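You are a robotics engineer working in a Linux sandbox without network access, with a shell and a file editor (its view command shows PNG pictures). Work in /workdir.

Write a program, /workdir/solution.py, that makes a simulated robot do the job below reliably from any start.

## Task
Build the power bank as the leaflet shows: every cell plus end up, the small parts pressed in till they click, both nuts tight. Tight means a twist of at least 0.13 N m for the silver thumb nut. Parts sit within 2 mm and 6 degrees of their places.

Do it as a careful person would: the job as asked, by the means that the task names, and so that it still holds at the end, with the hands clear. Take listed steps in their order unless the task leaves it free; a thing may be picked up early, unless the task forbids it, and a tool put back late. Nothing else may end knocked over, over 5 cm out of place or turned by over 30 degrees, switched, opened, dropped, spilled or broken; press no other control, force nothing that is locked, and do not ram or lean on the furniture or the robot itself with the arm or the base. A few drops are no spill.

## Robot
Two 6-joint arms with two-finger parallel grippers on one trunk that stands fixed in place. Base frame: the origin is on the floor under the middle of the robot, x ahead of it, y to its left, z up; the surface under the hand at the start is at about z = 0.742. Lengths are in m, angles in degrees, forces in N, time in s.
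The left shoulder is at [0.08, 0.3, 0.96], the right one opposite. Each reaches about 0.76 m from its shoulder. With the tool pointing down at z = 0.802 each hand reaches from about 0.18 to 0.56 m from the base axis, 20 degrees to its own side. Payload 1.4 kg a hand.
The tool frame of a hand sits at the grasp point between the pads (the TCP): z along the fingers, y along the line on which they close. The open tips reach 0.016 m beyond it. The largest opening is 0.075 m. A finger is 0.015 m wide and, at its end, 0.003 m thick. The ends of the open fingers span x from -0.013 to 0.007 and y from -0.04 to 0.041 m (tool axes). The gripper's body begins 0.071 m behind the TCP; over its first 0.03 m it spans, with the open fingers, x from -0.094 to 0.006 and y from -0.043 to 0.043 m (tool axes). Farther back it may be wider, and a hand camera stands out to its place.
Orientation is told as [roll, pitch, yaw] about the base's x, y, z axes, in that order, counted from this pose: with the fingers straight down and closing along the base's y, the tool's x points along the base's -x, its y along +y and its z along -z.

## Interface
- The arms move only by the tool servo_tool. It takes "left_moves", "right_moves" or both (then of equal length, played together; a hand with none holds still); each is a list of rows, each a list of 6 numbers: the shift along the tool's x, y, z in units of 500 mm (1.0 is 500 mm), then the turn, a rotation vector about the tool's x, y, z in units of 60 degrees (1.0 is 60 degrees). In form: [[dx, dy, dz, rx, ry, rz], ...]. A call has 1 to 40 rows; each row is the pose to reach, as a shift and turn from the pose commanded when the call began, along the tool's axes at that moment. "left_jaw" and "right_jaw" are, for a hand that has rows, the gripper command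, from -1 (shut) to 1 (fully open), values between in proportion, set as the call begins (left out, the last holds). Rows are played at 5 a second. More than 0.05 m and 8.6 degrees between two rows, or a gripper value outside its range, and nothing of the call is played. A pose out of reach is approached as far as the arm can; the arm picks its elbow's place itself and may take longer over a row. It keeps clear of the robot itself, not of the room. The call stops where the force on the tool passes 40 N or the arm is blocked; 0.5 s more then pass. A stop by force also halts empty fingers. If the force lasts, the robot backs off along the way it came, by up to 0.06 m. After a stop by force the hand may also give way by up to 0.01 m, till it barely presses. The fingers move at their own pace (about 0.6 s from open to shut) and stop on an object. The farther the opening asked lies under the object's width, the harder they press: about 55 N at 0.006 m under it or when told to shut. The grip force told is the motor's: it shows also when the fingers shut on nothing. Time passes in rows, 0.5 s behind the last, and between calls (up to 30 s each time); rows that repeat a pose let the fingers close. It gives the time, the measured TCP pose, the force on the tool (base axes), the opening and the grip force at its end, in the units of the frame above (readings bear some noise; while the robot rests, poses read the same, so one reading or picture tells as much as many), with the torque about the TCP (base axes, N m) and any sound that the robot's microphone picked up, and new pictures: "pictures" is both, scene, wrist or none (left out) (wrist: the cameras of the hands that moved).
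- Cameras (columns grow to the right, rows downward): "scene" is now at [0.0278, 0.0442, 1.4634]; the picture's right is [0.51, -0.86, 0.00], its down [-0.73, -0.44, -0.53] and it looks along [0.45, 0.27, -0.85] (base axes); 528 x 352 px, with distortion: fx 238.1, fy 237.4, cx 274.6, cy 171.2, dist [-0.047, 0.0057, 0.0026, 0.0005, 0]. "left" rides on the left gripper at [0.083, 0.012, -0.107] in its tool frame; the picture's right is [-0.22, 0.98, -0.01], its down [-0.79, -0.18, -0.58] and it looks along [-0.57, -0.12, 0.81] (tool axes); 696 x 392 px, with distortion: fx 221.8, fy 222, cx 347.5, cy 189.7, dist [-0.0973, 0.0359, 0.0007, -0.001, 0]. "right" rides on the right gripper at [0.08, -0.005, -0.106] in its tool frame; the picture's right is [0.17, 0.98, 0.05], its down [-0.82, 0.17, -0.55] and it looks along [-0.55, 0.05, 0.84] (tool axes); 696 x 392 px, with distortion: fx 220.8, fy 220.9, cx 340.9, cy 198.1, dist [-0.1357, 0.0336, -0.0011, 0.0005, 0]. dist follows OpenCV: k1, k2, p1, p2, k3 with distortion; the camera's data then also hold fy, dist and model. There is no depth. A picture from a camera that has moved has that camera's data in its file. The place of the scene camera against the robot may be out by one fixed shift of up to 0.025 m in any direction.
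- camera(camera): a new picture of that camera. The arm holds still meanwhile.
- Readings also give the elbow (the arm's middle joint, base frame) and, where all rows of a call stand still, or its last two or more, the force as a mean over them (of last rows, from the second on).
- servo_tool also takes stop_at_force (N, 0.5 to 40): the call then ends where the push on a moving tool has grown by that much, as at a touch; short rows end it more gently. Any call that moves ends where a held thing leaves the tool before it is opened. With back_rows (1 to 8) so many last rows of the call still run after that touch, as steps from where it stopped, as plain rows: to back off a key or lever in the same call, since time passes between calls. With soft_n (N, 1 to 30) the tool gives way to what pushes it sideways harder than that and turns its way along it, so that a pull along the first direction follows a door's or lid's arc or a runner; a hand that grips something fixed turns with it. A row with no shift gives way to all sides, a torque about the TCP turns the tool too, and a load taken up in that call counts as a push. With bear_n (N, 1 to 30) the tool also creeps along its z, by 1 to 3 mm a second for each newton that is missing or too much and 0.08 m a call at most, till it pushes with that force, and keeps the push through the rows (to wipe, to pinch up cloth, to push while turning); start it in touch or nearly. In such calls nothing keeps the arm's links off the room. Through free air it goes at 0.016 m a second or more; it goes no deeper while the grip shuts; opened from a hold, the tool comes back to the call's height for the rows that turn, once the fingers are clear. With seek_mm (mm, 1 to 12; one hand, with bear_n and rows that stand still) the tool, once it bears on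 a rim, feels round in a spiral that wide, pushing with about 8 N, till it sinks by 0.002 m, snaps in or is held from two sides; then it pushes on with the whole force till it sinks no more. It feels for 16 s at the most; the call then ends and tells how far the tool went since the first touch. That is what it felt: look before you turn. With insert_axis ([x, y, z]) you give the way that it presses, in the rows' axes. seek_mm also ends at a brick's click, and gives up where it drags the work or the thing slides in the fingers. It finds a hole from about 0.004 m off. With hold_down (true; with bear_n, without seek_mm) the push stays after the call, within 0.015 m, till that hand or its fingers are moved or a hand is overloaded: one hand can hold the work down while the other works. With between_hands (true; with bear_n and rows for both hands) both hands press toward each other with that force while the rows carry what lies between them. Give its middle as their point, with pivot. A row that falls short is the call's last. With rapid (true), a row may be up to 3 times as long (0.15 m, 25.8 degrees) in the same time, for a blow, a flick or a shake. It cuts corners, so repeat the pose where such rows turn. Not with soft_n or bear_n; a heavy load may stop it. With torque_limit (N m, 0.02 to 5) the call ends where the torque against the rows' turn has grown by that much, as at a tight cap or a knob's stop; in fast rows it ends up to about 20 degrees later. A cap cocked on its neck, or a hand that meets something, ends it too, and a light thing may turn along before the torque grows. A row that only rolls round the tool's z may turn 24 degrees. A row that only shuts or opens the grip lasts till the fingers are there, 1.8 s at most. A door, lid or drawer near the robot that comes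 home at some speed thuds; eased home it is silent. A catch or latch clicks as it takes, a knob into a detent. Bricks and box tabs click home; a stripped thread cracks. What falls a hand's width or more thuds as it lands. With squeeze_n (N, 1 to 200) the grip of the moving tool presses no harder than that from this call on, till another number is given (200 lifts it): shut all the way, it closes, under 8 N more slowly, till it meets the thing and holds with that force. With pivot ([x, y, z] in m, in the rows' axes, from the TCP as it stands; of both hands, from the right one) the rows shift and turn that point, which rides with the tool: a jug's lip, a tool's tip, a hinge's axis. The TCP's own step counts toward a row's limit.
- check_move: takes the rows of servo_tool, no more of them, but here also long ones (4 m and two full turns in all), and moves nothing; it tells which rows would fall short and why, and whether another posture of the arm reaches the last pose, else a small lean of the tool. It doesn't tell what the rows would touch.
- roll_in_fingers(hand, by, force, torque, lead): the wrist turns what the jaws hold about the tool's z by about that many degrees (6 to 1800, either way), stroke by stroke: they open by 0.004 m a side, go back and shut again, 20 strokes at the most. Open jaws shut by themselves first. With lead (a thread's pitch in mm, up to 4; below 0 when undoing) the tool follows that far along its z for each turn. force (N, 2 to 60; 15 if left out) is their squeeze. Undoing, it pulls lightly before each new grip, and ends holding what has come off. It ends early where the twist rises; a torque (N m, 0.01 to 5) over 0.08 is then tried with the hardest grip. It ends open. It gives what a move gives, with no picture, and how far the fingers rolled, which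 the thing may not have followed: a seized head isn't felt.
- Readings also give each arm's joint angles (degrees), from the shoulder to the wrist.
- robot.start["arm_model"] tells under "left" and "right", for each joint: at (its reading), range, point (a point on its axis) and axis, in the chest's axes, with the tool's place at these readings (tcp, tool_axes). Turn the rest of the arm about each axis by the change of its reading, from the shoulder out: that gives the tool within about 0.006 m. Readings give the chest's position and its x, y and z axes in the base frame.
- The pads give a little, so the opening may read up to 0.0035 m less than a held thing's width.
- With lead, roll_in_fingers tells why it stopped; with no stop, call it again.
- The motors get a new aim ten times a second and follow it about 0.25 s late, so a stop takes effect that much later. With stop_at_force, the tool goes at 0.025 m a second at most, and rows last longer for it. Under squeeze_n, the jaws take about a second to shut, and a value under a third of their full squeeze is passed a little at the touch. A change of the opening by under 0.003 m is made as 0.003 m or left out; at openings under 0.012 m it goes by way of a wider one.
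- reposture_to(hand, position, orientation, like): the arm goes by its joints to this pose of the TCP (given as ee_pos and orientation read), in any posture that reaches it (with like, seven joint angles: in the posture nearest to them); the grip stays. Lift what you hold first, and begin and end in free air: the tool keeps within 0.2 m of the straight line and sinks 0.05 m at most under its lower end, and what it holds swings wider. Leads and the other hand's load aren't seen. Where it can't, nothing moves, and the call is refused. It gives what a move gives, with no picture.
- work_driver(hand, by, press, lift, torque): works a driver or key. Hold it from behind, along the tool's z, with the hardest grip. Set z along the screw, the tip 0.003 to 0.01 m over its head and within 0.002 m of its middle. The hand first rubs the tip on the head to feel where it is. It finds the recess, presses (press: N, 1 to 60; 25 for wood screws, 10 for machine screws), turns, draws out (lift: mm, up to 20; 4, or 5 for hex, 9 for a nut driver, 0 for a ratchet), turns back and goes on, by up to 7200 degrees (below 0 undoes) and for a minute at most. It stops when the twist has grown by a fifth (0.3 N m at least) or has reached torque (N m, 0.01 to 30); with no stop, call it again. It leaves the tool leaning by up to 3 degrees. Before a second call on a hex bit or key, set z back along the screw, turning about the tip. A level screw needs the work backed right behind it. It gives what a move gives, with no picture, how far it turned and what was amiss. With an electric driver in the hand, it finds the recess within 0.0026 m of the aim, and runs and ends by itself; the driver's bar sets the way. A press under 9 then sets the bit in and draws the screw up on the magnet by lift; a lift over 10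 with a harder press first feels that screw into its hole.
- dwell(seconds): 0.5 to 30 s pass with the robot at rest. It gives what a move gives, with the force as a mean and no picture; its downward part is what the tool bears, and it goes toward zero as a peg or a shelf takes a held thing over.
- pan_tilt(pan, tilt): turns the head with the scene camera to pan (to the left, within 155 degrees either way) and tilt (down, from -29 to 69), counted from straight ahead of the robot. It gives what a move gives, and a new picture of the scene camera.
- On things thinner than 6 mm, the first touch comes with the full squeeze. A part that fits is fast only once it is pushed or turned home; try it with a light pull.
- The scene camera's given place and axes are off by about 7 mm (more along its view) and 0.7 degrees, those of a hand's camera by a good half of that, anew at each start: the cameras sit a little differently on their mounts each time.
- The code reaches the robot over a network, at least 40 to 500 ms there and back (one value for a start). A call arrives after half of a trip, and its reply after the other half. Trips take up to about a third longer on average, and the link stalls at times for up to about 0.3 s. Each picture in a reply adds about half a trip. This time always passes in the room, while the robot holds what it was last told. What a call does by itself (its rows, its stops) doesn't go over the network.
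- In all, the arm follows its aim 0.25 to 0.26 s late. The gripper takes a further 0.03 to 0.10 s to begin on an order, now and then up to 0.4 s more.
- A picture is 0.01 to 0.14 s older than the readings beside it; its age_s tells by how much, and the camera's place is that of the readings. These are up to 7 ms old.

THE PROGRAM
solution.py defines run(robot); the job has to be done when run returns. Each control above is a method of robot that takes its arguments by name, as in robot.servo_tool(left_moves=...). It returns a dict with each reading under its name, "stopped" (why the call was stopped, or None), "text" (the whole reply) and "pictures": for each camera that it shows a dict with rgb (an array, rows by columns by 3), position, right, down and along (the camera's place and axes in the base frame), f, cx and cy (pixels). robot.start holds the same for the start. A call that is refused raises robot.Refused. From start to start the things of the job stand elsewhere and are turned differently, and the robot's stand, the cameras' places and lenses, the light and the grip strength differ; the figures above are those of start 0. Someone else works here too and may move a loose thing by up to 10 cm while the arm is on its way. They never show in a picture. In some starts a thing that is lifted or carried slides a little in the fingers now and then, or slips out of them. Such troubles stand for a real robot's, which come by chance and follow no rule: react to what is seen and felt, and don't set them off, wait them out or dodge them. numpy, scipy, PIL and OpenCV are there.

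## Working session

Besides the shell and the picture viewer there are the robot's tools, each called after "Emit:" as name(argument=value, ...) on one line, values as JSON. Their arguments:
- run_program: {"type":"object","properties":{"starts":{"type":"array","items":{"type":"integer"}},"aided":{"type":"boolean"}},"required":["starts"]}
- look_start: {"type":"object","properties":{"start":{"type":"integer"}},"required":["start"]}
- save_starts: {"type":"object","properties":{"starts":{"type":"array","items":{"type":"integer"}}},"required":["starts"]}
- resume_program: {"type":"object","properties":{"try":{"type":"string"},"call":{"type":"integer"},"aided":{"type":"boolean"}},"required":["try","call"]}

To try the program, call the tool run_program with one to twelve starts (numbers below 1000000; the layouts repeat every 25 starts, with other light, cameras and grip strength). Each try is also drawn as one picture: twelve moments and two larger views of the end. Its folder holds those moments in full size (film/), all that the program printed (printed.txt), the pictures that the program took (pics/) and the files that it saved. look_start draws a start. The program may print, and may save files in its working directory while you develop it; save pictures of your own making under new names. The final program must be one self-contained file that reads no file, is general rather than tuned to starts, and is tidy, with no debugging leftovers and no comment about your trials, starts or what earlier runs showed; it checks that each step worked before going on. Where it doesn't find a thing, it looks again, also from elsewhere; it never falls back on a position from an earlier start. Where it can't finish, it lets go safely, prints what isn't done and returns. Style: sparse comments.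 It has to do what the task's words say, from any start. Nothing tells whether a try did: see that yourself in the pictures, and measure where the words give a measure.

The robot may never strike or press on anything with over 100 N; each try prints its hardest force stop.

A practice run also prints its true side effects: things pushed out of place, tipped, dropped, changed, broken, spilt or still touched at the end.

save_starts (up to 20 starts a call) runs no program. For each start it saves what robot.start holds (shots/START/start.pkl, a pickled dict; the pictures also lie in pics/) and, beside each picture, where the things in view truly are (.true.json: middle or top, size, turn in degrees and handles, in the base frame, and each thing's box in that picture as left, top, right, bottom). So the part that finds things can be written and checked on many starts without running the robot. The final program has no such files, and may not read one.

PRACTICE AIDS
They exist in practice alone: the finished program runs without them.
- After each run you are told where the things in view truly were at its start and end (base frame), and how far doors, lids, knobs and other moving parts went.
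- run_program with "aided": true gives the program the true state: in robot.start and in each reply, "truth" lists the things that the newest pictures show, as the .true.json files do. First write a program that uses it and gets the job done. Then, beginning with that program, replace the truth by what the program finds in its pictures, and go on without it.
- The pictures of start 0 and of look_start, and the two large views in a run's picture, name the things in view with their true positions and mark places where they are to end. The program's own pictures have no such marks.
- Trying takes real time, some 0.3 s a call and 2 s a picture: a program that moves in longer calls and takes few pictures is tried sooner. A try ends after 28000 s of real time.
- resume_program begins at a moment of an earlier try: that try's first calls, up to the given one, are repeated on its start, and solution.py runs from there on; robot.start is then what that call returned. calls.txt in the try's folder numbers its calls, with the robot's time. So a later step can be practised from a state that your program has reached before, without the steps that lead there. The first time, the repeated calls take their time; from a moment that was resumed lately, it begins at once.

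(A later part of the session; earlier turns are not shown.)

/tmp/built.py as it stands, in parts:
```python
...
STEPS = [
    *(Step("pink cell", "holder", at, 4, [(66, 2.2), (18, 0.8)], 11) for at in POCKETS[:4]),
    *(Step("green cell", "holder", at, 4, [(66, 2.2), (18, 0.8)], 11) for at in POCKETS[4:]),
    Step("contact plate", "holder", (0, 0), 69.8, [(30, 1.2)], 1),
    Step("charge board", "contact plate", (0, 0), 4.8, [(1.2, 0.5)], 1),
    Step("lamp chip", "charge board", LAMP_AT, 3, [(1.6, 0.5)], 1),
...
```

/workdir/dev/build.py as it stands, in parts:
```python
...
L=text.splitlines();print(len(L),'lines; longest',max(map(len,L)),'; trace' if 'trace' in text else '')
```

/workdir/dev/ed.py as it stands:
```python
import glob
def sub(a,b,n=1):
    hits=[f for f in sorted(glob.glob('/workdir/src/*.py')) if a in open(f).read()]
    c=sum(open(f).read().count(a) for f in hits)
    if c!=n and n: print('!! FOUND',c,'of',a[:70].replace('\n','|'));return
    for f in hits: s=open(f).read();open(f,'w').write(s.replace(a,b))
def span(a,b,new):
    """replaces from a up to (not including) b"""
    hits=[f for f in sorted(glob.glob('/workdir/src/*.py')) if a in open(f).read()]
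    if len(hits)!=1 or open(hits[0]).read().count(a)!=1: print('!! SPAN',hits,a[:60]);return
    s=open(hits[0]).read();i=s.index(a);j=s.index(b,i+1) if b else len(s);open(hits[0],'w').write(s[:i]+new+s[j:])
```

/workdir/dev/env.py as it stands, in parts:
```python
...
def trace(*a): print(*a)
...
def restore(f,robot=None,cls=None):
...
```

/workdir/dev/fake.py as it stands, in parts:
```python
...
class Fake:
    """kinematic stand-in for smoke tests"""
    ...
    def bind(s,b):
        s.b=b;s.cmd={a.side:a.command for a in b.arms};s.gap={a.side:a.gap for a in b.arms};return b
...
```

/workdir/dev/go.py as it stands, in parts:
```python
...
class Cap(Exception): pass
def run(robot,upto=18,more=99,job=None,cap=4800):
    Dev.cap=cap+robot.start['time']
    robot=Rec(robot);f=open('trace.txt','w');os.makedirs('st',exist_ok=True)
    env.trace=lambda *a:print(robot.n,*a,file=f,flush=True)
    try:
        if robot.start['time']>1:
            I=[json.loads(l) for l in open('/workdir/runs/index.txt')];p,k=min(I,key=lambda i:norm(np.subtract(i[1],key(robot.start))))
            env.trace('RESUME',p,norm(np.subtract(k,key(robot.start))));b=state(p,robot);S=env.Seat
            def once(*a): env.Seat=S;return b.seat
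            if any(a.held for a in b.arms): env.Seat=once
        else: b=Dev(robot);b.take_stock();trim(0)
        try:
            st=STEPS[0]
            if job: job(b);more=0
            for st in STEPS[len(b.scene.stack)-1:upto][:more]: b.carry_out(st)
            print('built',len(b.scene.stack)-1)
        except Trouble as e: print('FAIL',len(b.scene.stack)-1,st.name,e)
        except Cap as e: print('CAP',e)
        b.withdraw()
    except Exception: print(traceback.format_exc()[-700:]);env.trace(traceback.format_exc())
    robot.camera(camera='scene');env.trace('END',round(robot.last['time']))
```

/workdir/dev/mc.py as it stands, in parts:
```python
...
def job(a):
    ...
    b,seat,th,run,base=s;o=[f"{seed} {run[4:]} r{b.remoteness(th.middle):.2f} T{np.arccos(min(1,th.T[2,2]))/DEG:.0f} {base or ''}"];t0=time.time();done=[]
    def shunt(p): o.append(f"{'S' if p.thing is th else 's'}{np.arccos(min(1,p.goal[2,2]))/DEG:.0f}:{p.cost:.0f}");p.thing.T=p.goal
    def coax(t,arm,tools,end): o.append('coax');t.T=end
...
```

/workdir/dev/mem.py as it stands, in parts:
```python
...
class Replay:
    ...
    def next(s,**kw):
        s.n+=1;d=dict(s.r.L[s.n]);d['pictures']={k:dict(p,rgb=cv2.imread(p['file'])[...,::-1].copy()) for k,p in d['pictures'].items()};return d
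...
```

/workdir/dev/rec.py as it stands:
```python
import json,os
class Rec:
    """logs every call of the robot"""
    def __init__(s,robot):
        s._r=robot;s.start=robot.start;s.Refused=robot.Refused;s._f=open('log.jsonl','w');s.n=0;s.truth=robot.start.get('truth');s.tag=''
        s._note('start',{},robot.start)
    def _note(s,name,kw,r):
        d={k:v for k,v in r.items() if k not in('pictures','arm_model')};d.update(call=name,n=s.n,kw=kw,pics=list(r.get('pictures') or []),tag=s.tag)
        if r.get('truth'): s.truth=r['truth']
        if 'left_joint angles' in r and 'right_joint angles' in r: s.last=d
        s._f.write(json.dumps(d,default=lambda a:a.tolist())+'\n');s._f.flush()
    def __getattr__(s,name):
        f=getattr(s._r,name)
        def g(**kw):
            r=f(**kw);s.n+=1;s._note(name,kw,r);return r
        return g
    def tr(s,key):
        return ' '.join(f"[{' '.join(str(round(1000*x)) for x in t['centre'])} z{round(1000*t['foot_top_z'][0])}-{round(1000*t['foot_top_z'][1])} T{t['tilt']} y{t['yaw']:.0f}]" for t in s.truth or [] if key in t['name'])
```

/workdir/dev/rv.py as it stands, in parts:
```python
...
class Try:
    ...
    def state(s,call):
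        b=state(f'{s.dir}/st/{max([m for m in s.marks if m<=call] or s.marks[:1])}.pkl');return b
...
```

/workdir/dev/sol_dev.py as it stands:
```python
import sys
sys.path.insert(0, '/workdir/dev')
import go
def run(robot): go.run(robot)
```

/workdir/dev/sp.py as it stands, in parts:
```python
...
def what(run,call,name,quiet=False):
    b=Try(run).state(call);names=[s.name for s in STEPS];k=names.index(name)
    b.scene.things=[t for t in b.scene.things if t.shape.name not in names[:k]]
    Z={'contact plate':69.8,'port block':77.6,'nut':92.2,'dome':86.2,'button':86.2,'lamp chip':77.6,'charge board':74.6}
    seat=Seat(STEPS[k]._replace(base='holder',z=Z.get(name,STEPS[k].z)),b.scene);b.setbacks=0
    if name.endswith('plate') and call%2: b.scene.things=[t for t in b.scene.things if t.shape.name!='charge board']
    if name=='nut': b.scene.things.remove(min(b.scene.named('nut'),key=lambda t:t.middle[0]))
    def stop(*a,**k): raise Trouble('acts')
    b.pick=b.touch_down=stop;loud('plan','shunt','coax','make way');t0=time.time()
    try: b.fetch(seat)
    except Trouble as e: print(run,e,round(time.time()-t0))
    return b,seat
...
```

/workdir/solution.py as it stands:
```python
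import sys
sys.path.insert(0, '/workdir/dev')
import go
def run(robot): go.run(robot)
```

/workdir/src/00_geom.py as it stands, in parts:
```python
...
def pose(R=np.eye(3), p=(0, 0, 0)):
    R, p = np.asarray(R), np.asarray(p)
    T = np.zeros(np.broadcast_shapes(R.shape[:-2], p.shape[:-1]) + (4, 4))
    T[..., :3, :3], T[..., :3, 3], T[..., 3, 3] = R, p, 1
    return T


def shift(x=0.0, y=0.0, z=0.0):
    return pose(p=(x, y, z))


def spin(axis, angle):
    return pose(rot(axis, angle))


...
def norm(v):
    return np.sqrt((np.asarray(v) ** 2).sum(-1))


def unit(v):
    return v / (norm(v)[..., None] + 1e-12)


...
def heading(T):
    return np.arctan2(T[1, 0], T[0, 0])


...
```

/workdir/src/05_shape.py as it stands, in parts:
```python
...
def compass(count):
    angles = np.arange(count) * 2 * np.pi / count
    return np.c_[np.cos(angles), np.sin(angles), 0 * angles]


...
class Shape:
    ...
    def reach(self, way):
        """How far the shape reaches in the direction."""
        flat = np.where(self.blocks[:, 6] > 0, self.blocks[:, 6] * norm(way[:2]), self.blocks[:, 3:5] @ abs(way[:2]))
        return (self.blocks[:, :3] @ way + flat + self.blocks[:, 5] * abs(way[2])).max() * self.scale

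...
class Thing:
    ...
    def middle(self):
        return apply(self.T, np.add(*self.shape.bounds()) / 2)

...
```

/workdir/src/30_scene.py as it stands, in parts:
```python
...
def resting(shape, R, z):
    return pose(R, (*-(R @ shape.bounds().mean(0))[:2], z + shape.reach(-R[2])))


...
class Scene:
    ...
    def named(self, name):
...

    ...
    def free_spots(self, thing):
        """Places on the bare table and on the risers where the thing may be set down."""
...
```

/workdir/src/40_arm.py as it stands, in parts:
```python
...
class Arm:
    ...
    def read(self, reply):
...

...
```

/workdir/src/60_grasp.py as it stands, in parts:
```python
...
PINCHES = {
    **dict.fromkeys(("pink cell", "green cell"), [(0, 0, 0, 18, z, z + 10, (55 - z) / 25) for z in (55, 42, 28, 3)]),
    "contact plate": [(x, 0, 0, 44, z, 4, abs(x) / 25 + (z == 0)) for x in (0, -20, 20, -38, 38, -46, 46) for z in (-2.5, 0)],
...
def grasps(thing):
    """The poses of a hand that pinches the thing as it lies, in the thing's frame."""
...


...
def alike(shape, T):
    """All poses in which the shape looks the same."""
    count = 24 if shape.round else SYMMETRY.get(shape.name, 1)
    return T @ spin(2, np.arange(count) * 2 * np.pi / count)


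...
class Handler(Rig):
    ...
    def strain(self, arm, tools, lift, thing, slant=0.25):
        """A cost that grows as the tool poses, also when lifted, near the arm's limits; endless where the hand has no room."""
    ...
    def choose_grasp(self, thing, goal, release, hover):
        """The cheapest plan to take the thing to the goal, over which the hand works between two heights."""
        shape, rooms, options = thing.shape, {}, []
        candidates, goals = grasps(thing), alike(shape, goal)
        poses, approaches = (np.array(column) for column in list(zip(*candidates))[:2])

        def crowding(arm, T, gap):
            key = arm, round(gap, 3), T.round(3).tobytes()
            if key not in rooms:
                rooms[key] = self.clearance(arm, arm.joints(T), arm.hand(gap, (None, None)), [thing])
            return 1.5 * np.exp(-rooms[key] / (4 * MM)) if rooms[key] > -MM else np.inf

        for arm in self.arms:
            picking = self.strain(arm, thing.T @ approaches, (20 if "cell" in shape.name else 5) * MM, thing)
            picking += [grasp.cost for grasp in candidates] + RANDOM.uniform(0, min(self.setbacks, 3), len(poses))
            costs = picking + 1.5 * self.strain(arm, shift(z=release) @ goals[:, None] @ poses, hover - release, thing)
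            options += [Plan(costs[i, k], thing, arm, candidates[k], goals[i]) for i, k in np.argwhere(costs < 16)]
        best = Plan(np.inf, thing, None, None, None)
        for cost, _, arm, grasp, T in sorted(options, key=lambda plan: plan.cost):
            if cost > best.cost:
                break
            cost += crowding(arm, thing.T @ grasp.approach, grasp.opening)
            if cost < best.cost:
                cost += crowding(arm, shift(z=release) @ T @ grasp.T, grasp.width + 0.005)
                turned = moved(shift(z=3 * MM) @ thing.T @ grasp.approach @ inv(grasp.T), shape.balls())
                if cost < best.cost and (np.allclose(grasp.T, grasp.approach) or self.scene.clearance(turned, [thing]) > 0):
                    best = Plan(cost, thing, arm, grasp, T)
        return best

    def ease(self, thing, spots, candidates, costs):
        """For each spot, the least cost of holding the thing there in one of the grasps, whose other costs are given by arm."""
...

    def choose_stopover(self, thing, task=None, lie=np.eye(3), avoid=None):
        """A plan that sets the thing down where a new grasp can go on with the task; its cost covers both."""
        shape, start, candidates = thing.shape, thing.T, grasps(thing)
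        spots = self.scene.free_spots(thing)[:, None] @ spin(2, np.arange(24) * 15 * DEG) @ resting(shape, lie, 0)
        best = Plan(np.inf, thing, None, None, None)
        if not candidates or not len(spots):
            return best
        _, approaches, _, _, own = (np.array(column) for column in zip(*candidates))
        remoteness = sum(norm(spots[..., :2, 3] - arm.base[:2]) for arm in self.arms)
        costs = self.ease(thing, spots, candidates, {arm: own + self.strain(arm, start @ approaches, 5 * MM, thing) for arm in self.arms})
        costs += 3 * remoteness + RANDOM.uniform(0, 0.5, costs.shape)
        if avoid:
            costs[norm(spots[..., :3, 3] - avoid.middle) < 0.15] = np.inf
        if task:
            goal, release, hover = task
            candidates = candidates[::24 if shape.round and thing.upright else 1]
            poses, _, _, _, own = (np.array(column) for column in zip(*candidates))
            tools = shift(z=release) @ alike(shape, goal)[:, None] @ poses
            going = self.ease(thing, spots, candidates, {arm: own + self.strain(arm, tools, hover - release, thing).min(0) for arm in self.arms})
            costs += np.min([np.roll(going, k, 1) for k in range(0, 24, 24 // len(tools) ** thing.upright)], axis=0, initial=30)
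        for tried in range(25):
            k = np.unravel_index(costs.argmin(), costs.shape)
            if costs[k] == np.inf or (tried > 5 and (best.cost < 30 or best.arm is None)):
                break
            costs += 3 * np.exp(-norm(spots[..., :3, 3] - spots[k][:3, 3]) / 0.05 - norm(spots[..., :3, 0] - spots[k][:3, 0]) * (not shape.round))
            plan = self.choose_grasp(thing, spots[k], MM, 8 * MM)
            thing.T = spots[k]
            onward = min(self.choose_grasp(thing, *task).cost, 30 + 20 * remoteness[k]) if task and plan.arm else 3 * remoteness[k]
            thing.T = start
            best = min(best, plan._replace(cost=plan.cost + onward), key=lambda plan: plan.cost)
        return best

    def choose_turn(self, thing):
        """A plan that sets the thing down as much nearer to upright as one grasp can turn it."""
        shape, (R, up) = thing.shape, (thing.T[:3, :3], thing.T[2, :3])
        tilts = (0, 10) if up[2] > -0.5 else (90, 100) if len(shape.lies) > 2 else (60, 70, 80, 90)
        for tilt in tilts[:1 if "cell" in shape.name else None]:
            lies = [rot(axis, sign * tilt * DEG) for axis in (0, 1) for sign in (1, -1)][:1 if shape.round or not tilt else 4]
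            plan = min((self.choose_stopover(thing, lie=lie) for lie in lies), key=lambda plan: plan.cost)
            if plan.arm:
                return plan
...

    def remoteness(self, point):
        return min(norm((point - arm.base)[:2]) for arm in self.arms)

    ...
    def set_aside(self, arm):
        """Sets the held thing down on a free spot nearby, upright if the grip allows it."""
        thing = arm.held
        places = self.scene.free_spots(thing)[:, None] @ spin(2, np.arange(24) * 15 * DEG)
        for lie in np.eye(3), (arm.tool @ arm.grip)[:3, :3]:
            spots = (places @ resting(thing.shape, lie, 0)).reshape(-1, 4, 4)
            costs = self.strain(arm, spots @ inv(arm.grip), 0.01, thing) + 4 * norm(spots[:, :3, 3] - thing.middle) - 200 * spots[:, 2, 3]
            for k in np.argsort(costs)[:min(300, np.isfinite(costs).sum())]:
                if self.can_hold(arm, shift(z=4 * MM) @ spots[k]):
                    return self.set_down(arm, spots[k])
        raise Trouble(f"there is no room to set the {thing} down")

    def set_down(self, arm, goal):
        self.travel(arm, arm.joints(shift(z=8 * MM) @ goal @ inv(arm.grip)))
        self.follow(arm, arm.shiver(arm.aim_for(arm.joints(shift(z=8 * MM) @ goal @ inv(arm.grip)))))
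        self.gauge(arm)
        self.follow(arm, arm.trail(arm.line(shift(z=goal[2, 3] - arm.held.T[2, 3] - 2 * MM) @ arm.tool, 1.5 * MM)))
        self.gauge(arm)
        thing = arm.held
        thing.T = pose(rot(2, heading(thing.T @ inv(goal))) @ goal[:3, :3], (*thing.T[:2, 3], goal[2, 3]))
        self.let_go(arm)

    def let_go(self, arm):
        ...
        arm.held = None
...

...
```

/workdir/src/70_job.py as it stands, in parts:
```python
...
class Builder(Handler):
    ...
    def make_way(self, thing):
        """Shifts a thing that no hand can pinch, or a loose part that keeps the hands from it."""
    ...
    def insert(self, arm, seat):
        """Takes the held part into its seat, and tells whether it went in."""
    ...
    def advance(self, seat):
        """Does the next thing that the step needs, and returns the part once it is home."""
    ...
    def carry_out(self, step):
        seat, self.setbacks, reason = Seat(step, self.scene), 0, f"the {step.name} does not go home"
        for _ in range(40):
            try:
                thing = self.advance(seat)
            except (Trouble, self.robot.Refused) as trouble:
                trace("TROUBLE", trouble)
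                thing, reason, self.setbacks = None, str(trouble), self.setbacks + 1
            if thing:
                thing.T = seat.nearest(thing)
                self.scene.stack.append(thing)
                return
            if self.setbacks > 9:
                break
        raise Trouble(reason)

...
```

```bash
cd /workdir; python - <<'E'
import sys;sys.path.insert(0,'dev')
from ed import *
sub("""    return T @ spin(2, np.arange(count) * 2 * np.pi / count)
""","""    return (T[..., None, :, :] @ spin(2, np.arange(count) * 2 * np.pi / count)).reshape(-1, 4, 4)


def levelled(shape, R):
    \"\"\"The nearest way for the shape to lie flat.\"\"\"
    ways = np.r_[[unit(R[2] * [1, 1, 0])] if shape.round else compass(4), [UP, -UP]]
    return Rotation.align_vectors(UP, R @ ways[np.argmax(ways @ R[2])])[0].as_matrix() @ R


def placings(shape, places, lie):
    return places[:, None] @ spin(2, np.arange(24) * 15 * DEG) @ resting(shape, lie, 0)
""")
sub("""        poses, approaches = (np.array(column) for column in list(zip(*candidates))[:2])
""","""        poses, approaches = np.reshape([grasp[:2] for grasp in candidates], (-1, 2, 4, 4)).swapaxes(0, 1)
""")
span("    def choose_stopover(","    def remoteness(",'''    def choose_stopover(self, thing, task=None, lie=np.eye(3), avoid=None):
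        """A plan that sets the thing down where a new grasp can go on with the task; its cost covers both."""
        shape, start, candidates, places = thing.shape, thing.T, grasps(thing), self.scene.free_spots(thing)
        spots, rests = (placings(shape, places, R) for R in (lie, levelled(shape, lie)))
        best = Plan(np.inf, thing, None, None, None)
        if not candidates or not len(spots):
            return best
        _, approaches, _, _, own = (np.array(column) for column in zip(*candidates))
        remoteness = sum(norm(spots[..., :2, 3] - arm.base[:2]) for arm in self.arms)
        costs = self.ease(thing, spots, candidates, {arm: own + self.strain(arm, start @ approaches, 5 * MM, thing) for arm in self.arms})
        costs += 3 * remoteness + RANDOM.uniform(0, 0.5, costs.shape)
        if avoid:
            costs[norm(spots[..., :3, 3] - avoid.middle) < 0.15] = np.inf
        if task:
            (goal, release, hover), rested = task, Thing(shape, rests[0, 0])
            turns = len(alike(shape, start)) if rested.upright else 1
            candidates = grasps(rested)[::24 if turns == 24 else 1]
            poses, _, _, _, own = (np.array(column) for column in zip(*candidates))
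            tools = shift(z=release) @ alike(shape, goal)[:, None] @ poses
            going = self.ease(thing, rests, candidates, {arm: own + self.strain(arm, tools, hover - release, thing).min(0) for arm in self.arms})
            costs += np.min([np.roll(going, k, 1) for k in range(0, 24, 24 // turns)], axis=0, initial=30)
        for tried in range(25):
            k = np.unravel_index(costs.argmin(), costs.shape)
            if costs[k] == np.inf or (tried > 5 and (best.cost < 30 or best.arm is None)):
                break
            costs += 3 * np.exp(-norm(spots[..., :3, 3] - spots[k][:3, 3]) / 0.05 - norm(spots[..., :3, 0] - spots[k][:3, 0]) * (not shape.round))
            plan = self.choose_grasp(thing, spots[k], MM, 8 * MM)
            thing.T = rests[k]
            onward = min(self.choose_grasp(thing, *task).cost, 30 + 20 * remoteness[k]) if task and plan.arm else 3 * remoteness[k]
            thing.T = start
            best = min(best, plan._replace(cost=plan.cost + onward), key=lambda plan: plan.cost)
        return best

    def choose_turn(self, thing):
        """A plan that sets the thing down nearer to upright, or else as it lies at a better place for that."""
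        def lies(tilt):
            return [rot(axis, sign * tilt * DEG) for axis in (0, 1) for sign in (1, -1)][:1 if shape.round or not tilt else 4]

        def task(tilt):
            few = places[[abs(norm((places[:, :3, 3] - arm.base)[:, :2]) - reach).argmin() for arm in self.arms for reach in (0.22, 0.42)]]
            return np.array([placings(shape, few, lie)[:, ::2] for lie in lies(tilt)]), MM, 8 * MM

        shape, places = thing.shape, self.scene.free_spots(thing)
        tilts, onward = (0,) if "cell" in shape.name else (0, 10, 18), None
        if thing.T[2, 2] < -0.5:
            tilts, onward = ((90, 100), task(10)) if len(shape.lies) > 2 else ((60, 70, 80), None)
        for tilt in tilts:
            plan = min((self.choose_stopover(thing, onward, lie) for lie in lies(tilt)), key=lambda plan: plan.cost)
            if plan.arm:
                return plan
        return self.choose_stopover(thing, task(tilts[-1]), levelled(shape, thing.T[:3, :3]))

''')
sub("""        places = self.scene.free_spots(thing)[:, None] @ spin(2, np.arange(24) * 15 * DEG)
        for lie in np.eye(3), (arm.tool @ arm.grip)[:3, :3]:
            spots = (places @ resting(thing.shape, lie, 0)).reshape(-1, 4, 4)
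""","""        for lie in np.eye(3), (arm.tool @ arm.grip)[:3, :3]:
            spots = placings(thing.shape, self.scene.free_spots(thing), lie).reshape(-1, 4, 4)
""")
sub("""            except (Trouble, self.robot.Refused) as trouble:
                trace("TROUBLE", trouble)""","""            except (Trouble, ValueError, self.robot.Refused) as trouble:
                trace("TROUBLE", trouble, __import__("traceback").format_exc() if isinstance(trouble, ValueError) else "")""")
sub("""        thing.T = pose(rot(2, heading(thing.T @ inv(goal))) @ goal[:3, :3], (*thing.T[:2, 3], goal[2, 3]))
        self.let_go(arm)
""","""        ground = goal[2, 3] - thing.shape.reach(-goal[2, :3])
        thing.T = shift(*thing.middle[:2]) @ spin(2, heading(thing.T @ inv(goal))) @ resting(thing.shape, levelled(thing.shape, goal[:3, :3]), ground)
        self.let_go(arm)
""")
s=open('dev/mc.py').read().replace("p.thing.T=p.goal","p.thing.T=shift(*Thing(p.thing.shape,p.goal).middle[:2])@resting(p.thing.shape,levelled(p.thing.shape,p.goal[:3,:3]) if len(p.thing.shape.lies)>2 or 'cell' in name or p.goal[2,2]<0 else np.eye(3),p.goal[2,3]-p.thing.shape.reach(-p.goal[2,:3]))")
open('dev/mc.py','w').write(s)
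E
for n in nut button dome "port block" "lamp chip"; do echo "== $n"; timeout 110 python dev/mc.py "$n" 8 2>&1 | tail -3 | cut -c1-500; done
```

```text
== nut
5 plain of 8
0 0 r0.40 T90 [holder] S90:6 S10:5 ok 7s | 2 102 r0.54 T180  S180:6 S100:6 S10:5 ok 14s | 3 103 r0.66 T180  S180:7 S100:6 S10:5 ok 12s
== button
== dome
6 plain of 8
1 101 r0.54 T62  S90:2 S10:4 ok 4s | 4 104 r0.46 T180  S100:4 S90:2 S90:2 S10:7 ok 11s
== port block
4 plain of 8
0 0 r0.47 T90  S90:5 S18:6 ok 10s | 1 101 r0.41 T90 [holder] S90:2 S10:6 ok 9s | 4 104 r0.23 T90  coax S90:4 S10:5 ok 18s | 6 106 r0.55 T90  S90:8 S10:5 ok 6s
== lamp chip
2 plain of 8
1 101 r0.49 T90  S90:5 S18:5 ok 10s | 2 102 r0.43 T90  coax S10:13 ok 9s | 3 103 r0.41 T180  S100:48 S90:10 S10:8 ok 26s | 4 104 r0.44 T180  S100:50 S90:5 S18:6 ok 26s | 5 105 r0.47 T180  S100:49 S90:6 S18:6 ok 21s | 7 107 r0.50 T180  S100:47 S90:7 S18:6 ok 23s
```

```bash
cd /workdir; python dev/build.py; dev/r <<'E'
from fake import Fake
import traceback
for run,name in ('047.102','pink cell'),('047.102','charge board'),('047.102','sleeve'),('047.102','nut'):
    t=Try(run)
    for m in t.marks:
        b=t.state(m)
        if b.seat.name==name and any(a.held for a in b.arms): break
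    r=Fake();b=restore(f'{t.run}/st/{m}',r,Builder);r.bind(b);r.width=next(a.gap for a in b.arms if a.held);L=[];env.trace=lambda *a:L.append(a[0].strip()+(str(a[1:]) if 'driven' in a[0] else ''))
    try: b.advance(b.seat)
    except Trouble as e: L.append(str(e))
    try: b.advance(b.seat)
    except Trouble as e: L.append(str(e))
    print(name,r.n,[k for k,_ in itertools.groupby(L)][:24])
import sp
for run,call,name in ('047.104',0,'sleeve'),('046.0',0,'port block'):
    env.trace=lambda *a:None
    b=Try(run).state(call);names=[s.name for s in STEPS];b.scene.things=[t for t in b.scene.things if t.shape.name not in names[:names.index(name)]];r=Fake()
    for o in [b]+b.arms: o.robot=r
    r.bind(b);b.setbacks=1;b.make_way(b.scene.named(name)[0]);print(r.n,b.unsure)
E
```

```text
unused in module {'tail'}
unused in route {'tail'}
unused in expand {'tail'}
unread attr agreement
unread attr seen
2598 lines; longest 153 
pink cell 197 ['gauge', 'miss', 'trim', 'depth', 'gauge', 'driven(np.float64(9.8), np.float64(2.4), np.float64(2.8))', 'gauge', 'miss', 'trim', 'depth', 'gauge', 'miss', 'trim', 'depth', 'gauge', 'miss', 'trim', 'depth', 'gauge', 'miss', 'trim', 'depth', 'gauge', 'miss']
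charge board 568 ['gauge', 'miss', 'trim', 'depth', 'gauge', 'miss', 'trim', 'depth', 'gauge', 'miss', 'trim', 'depth', 'gauge', 'miss', 'trim', 'depth', 'gauge', 'miss', 'trim', 'depth', 'gauge', 'miss', 'trim', 'depth']
sleeve 725 ['gauge', 'miss', 'trim', 'depth', 'gauge', 'miss', 'trim', 'depth', 'gauge', 'driven(np.float64(8.9), np.float64(-7.2), np.float64(2.7))', 'gauge', 'miss', 'trim', 'depth', 'gauge', 'miss', 'trim', 'depth', 'gauge', 'miss', 'trim', 'depth', 'gauge', 'miss']
nut 828 ['gauge', 'driven(np.float64(4.9), np.float64(4.6), np.float64(1.1))', 'gauge', 'miss', 'trim', 'depth', 'gauge', 'miss', 'trim', 'depth', 'gauge', 'driven(np.float64(2.8), np.float64(-5.4), np.float64(1.3))', 'inspect', 'the nut is not to be seen in its place', 'found']
8 [top plate, nut, nut, sleeve]
9 [nut, nut, port block]
```

```bash
cd /workdir; sed -i 's/cap=4800/cap=5200/' dev/go.py; cp dev/sol_dev.py solution.py; cp -r src /tmp/src048
```

```text
(no output)
```

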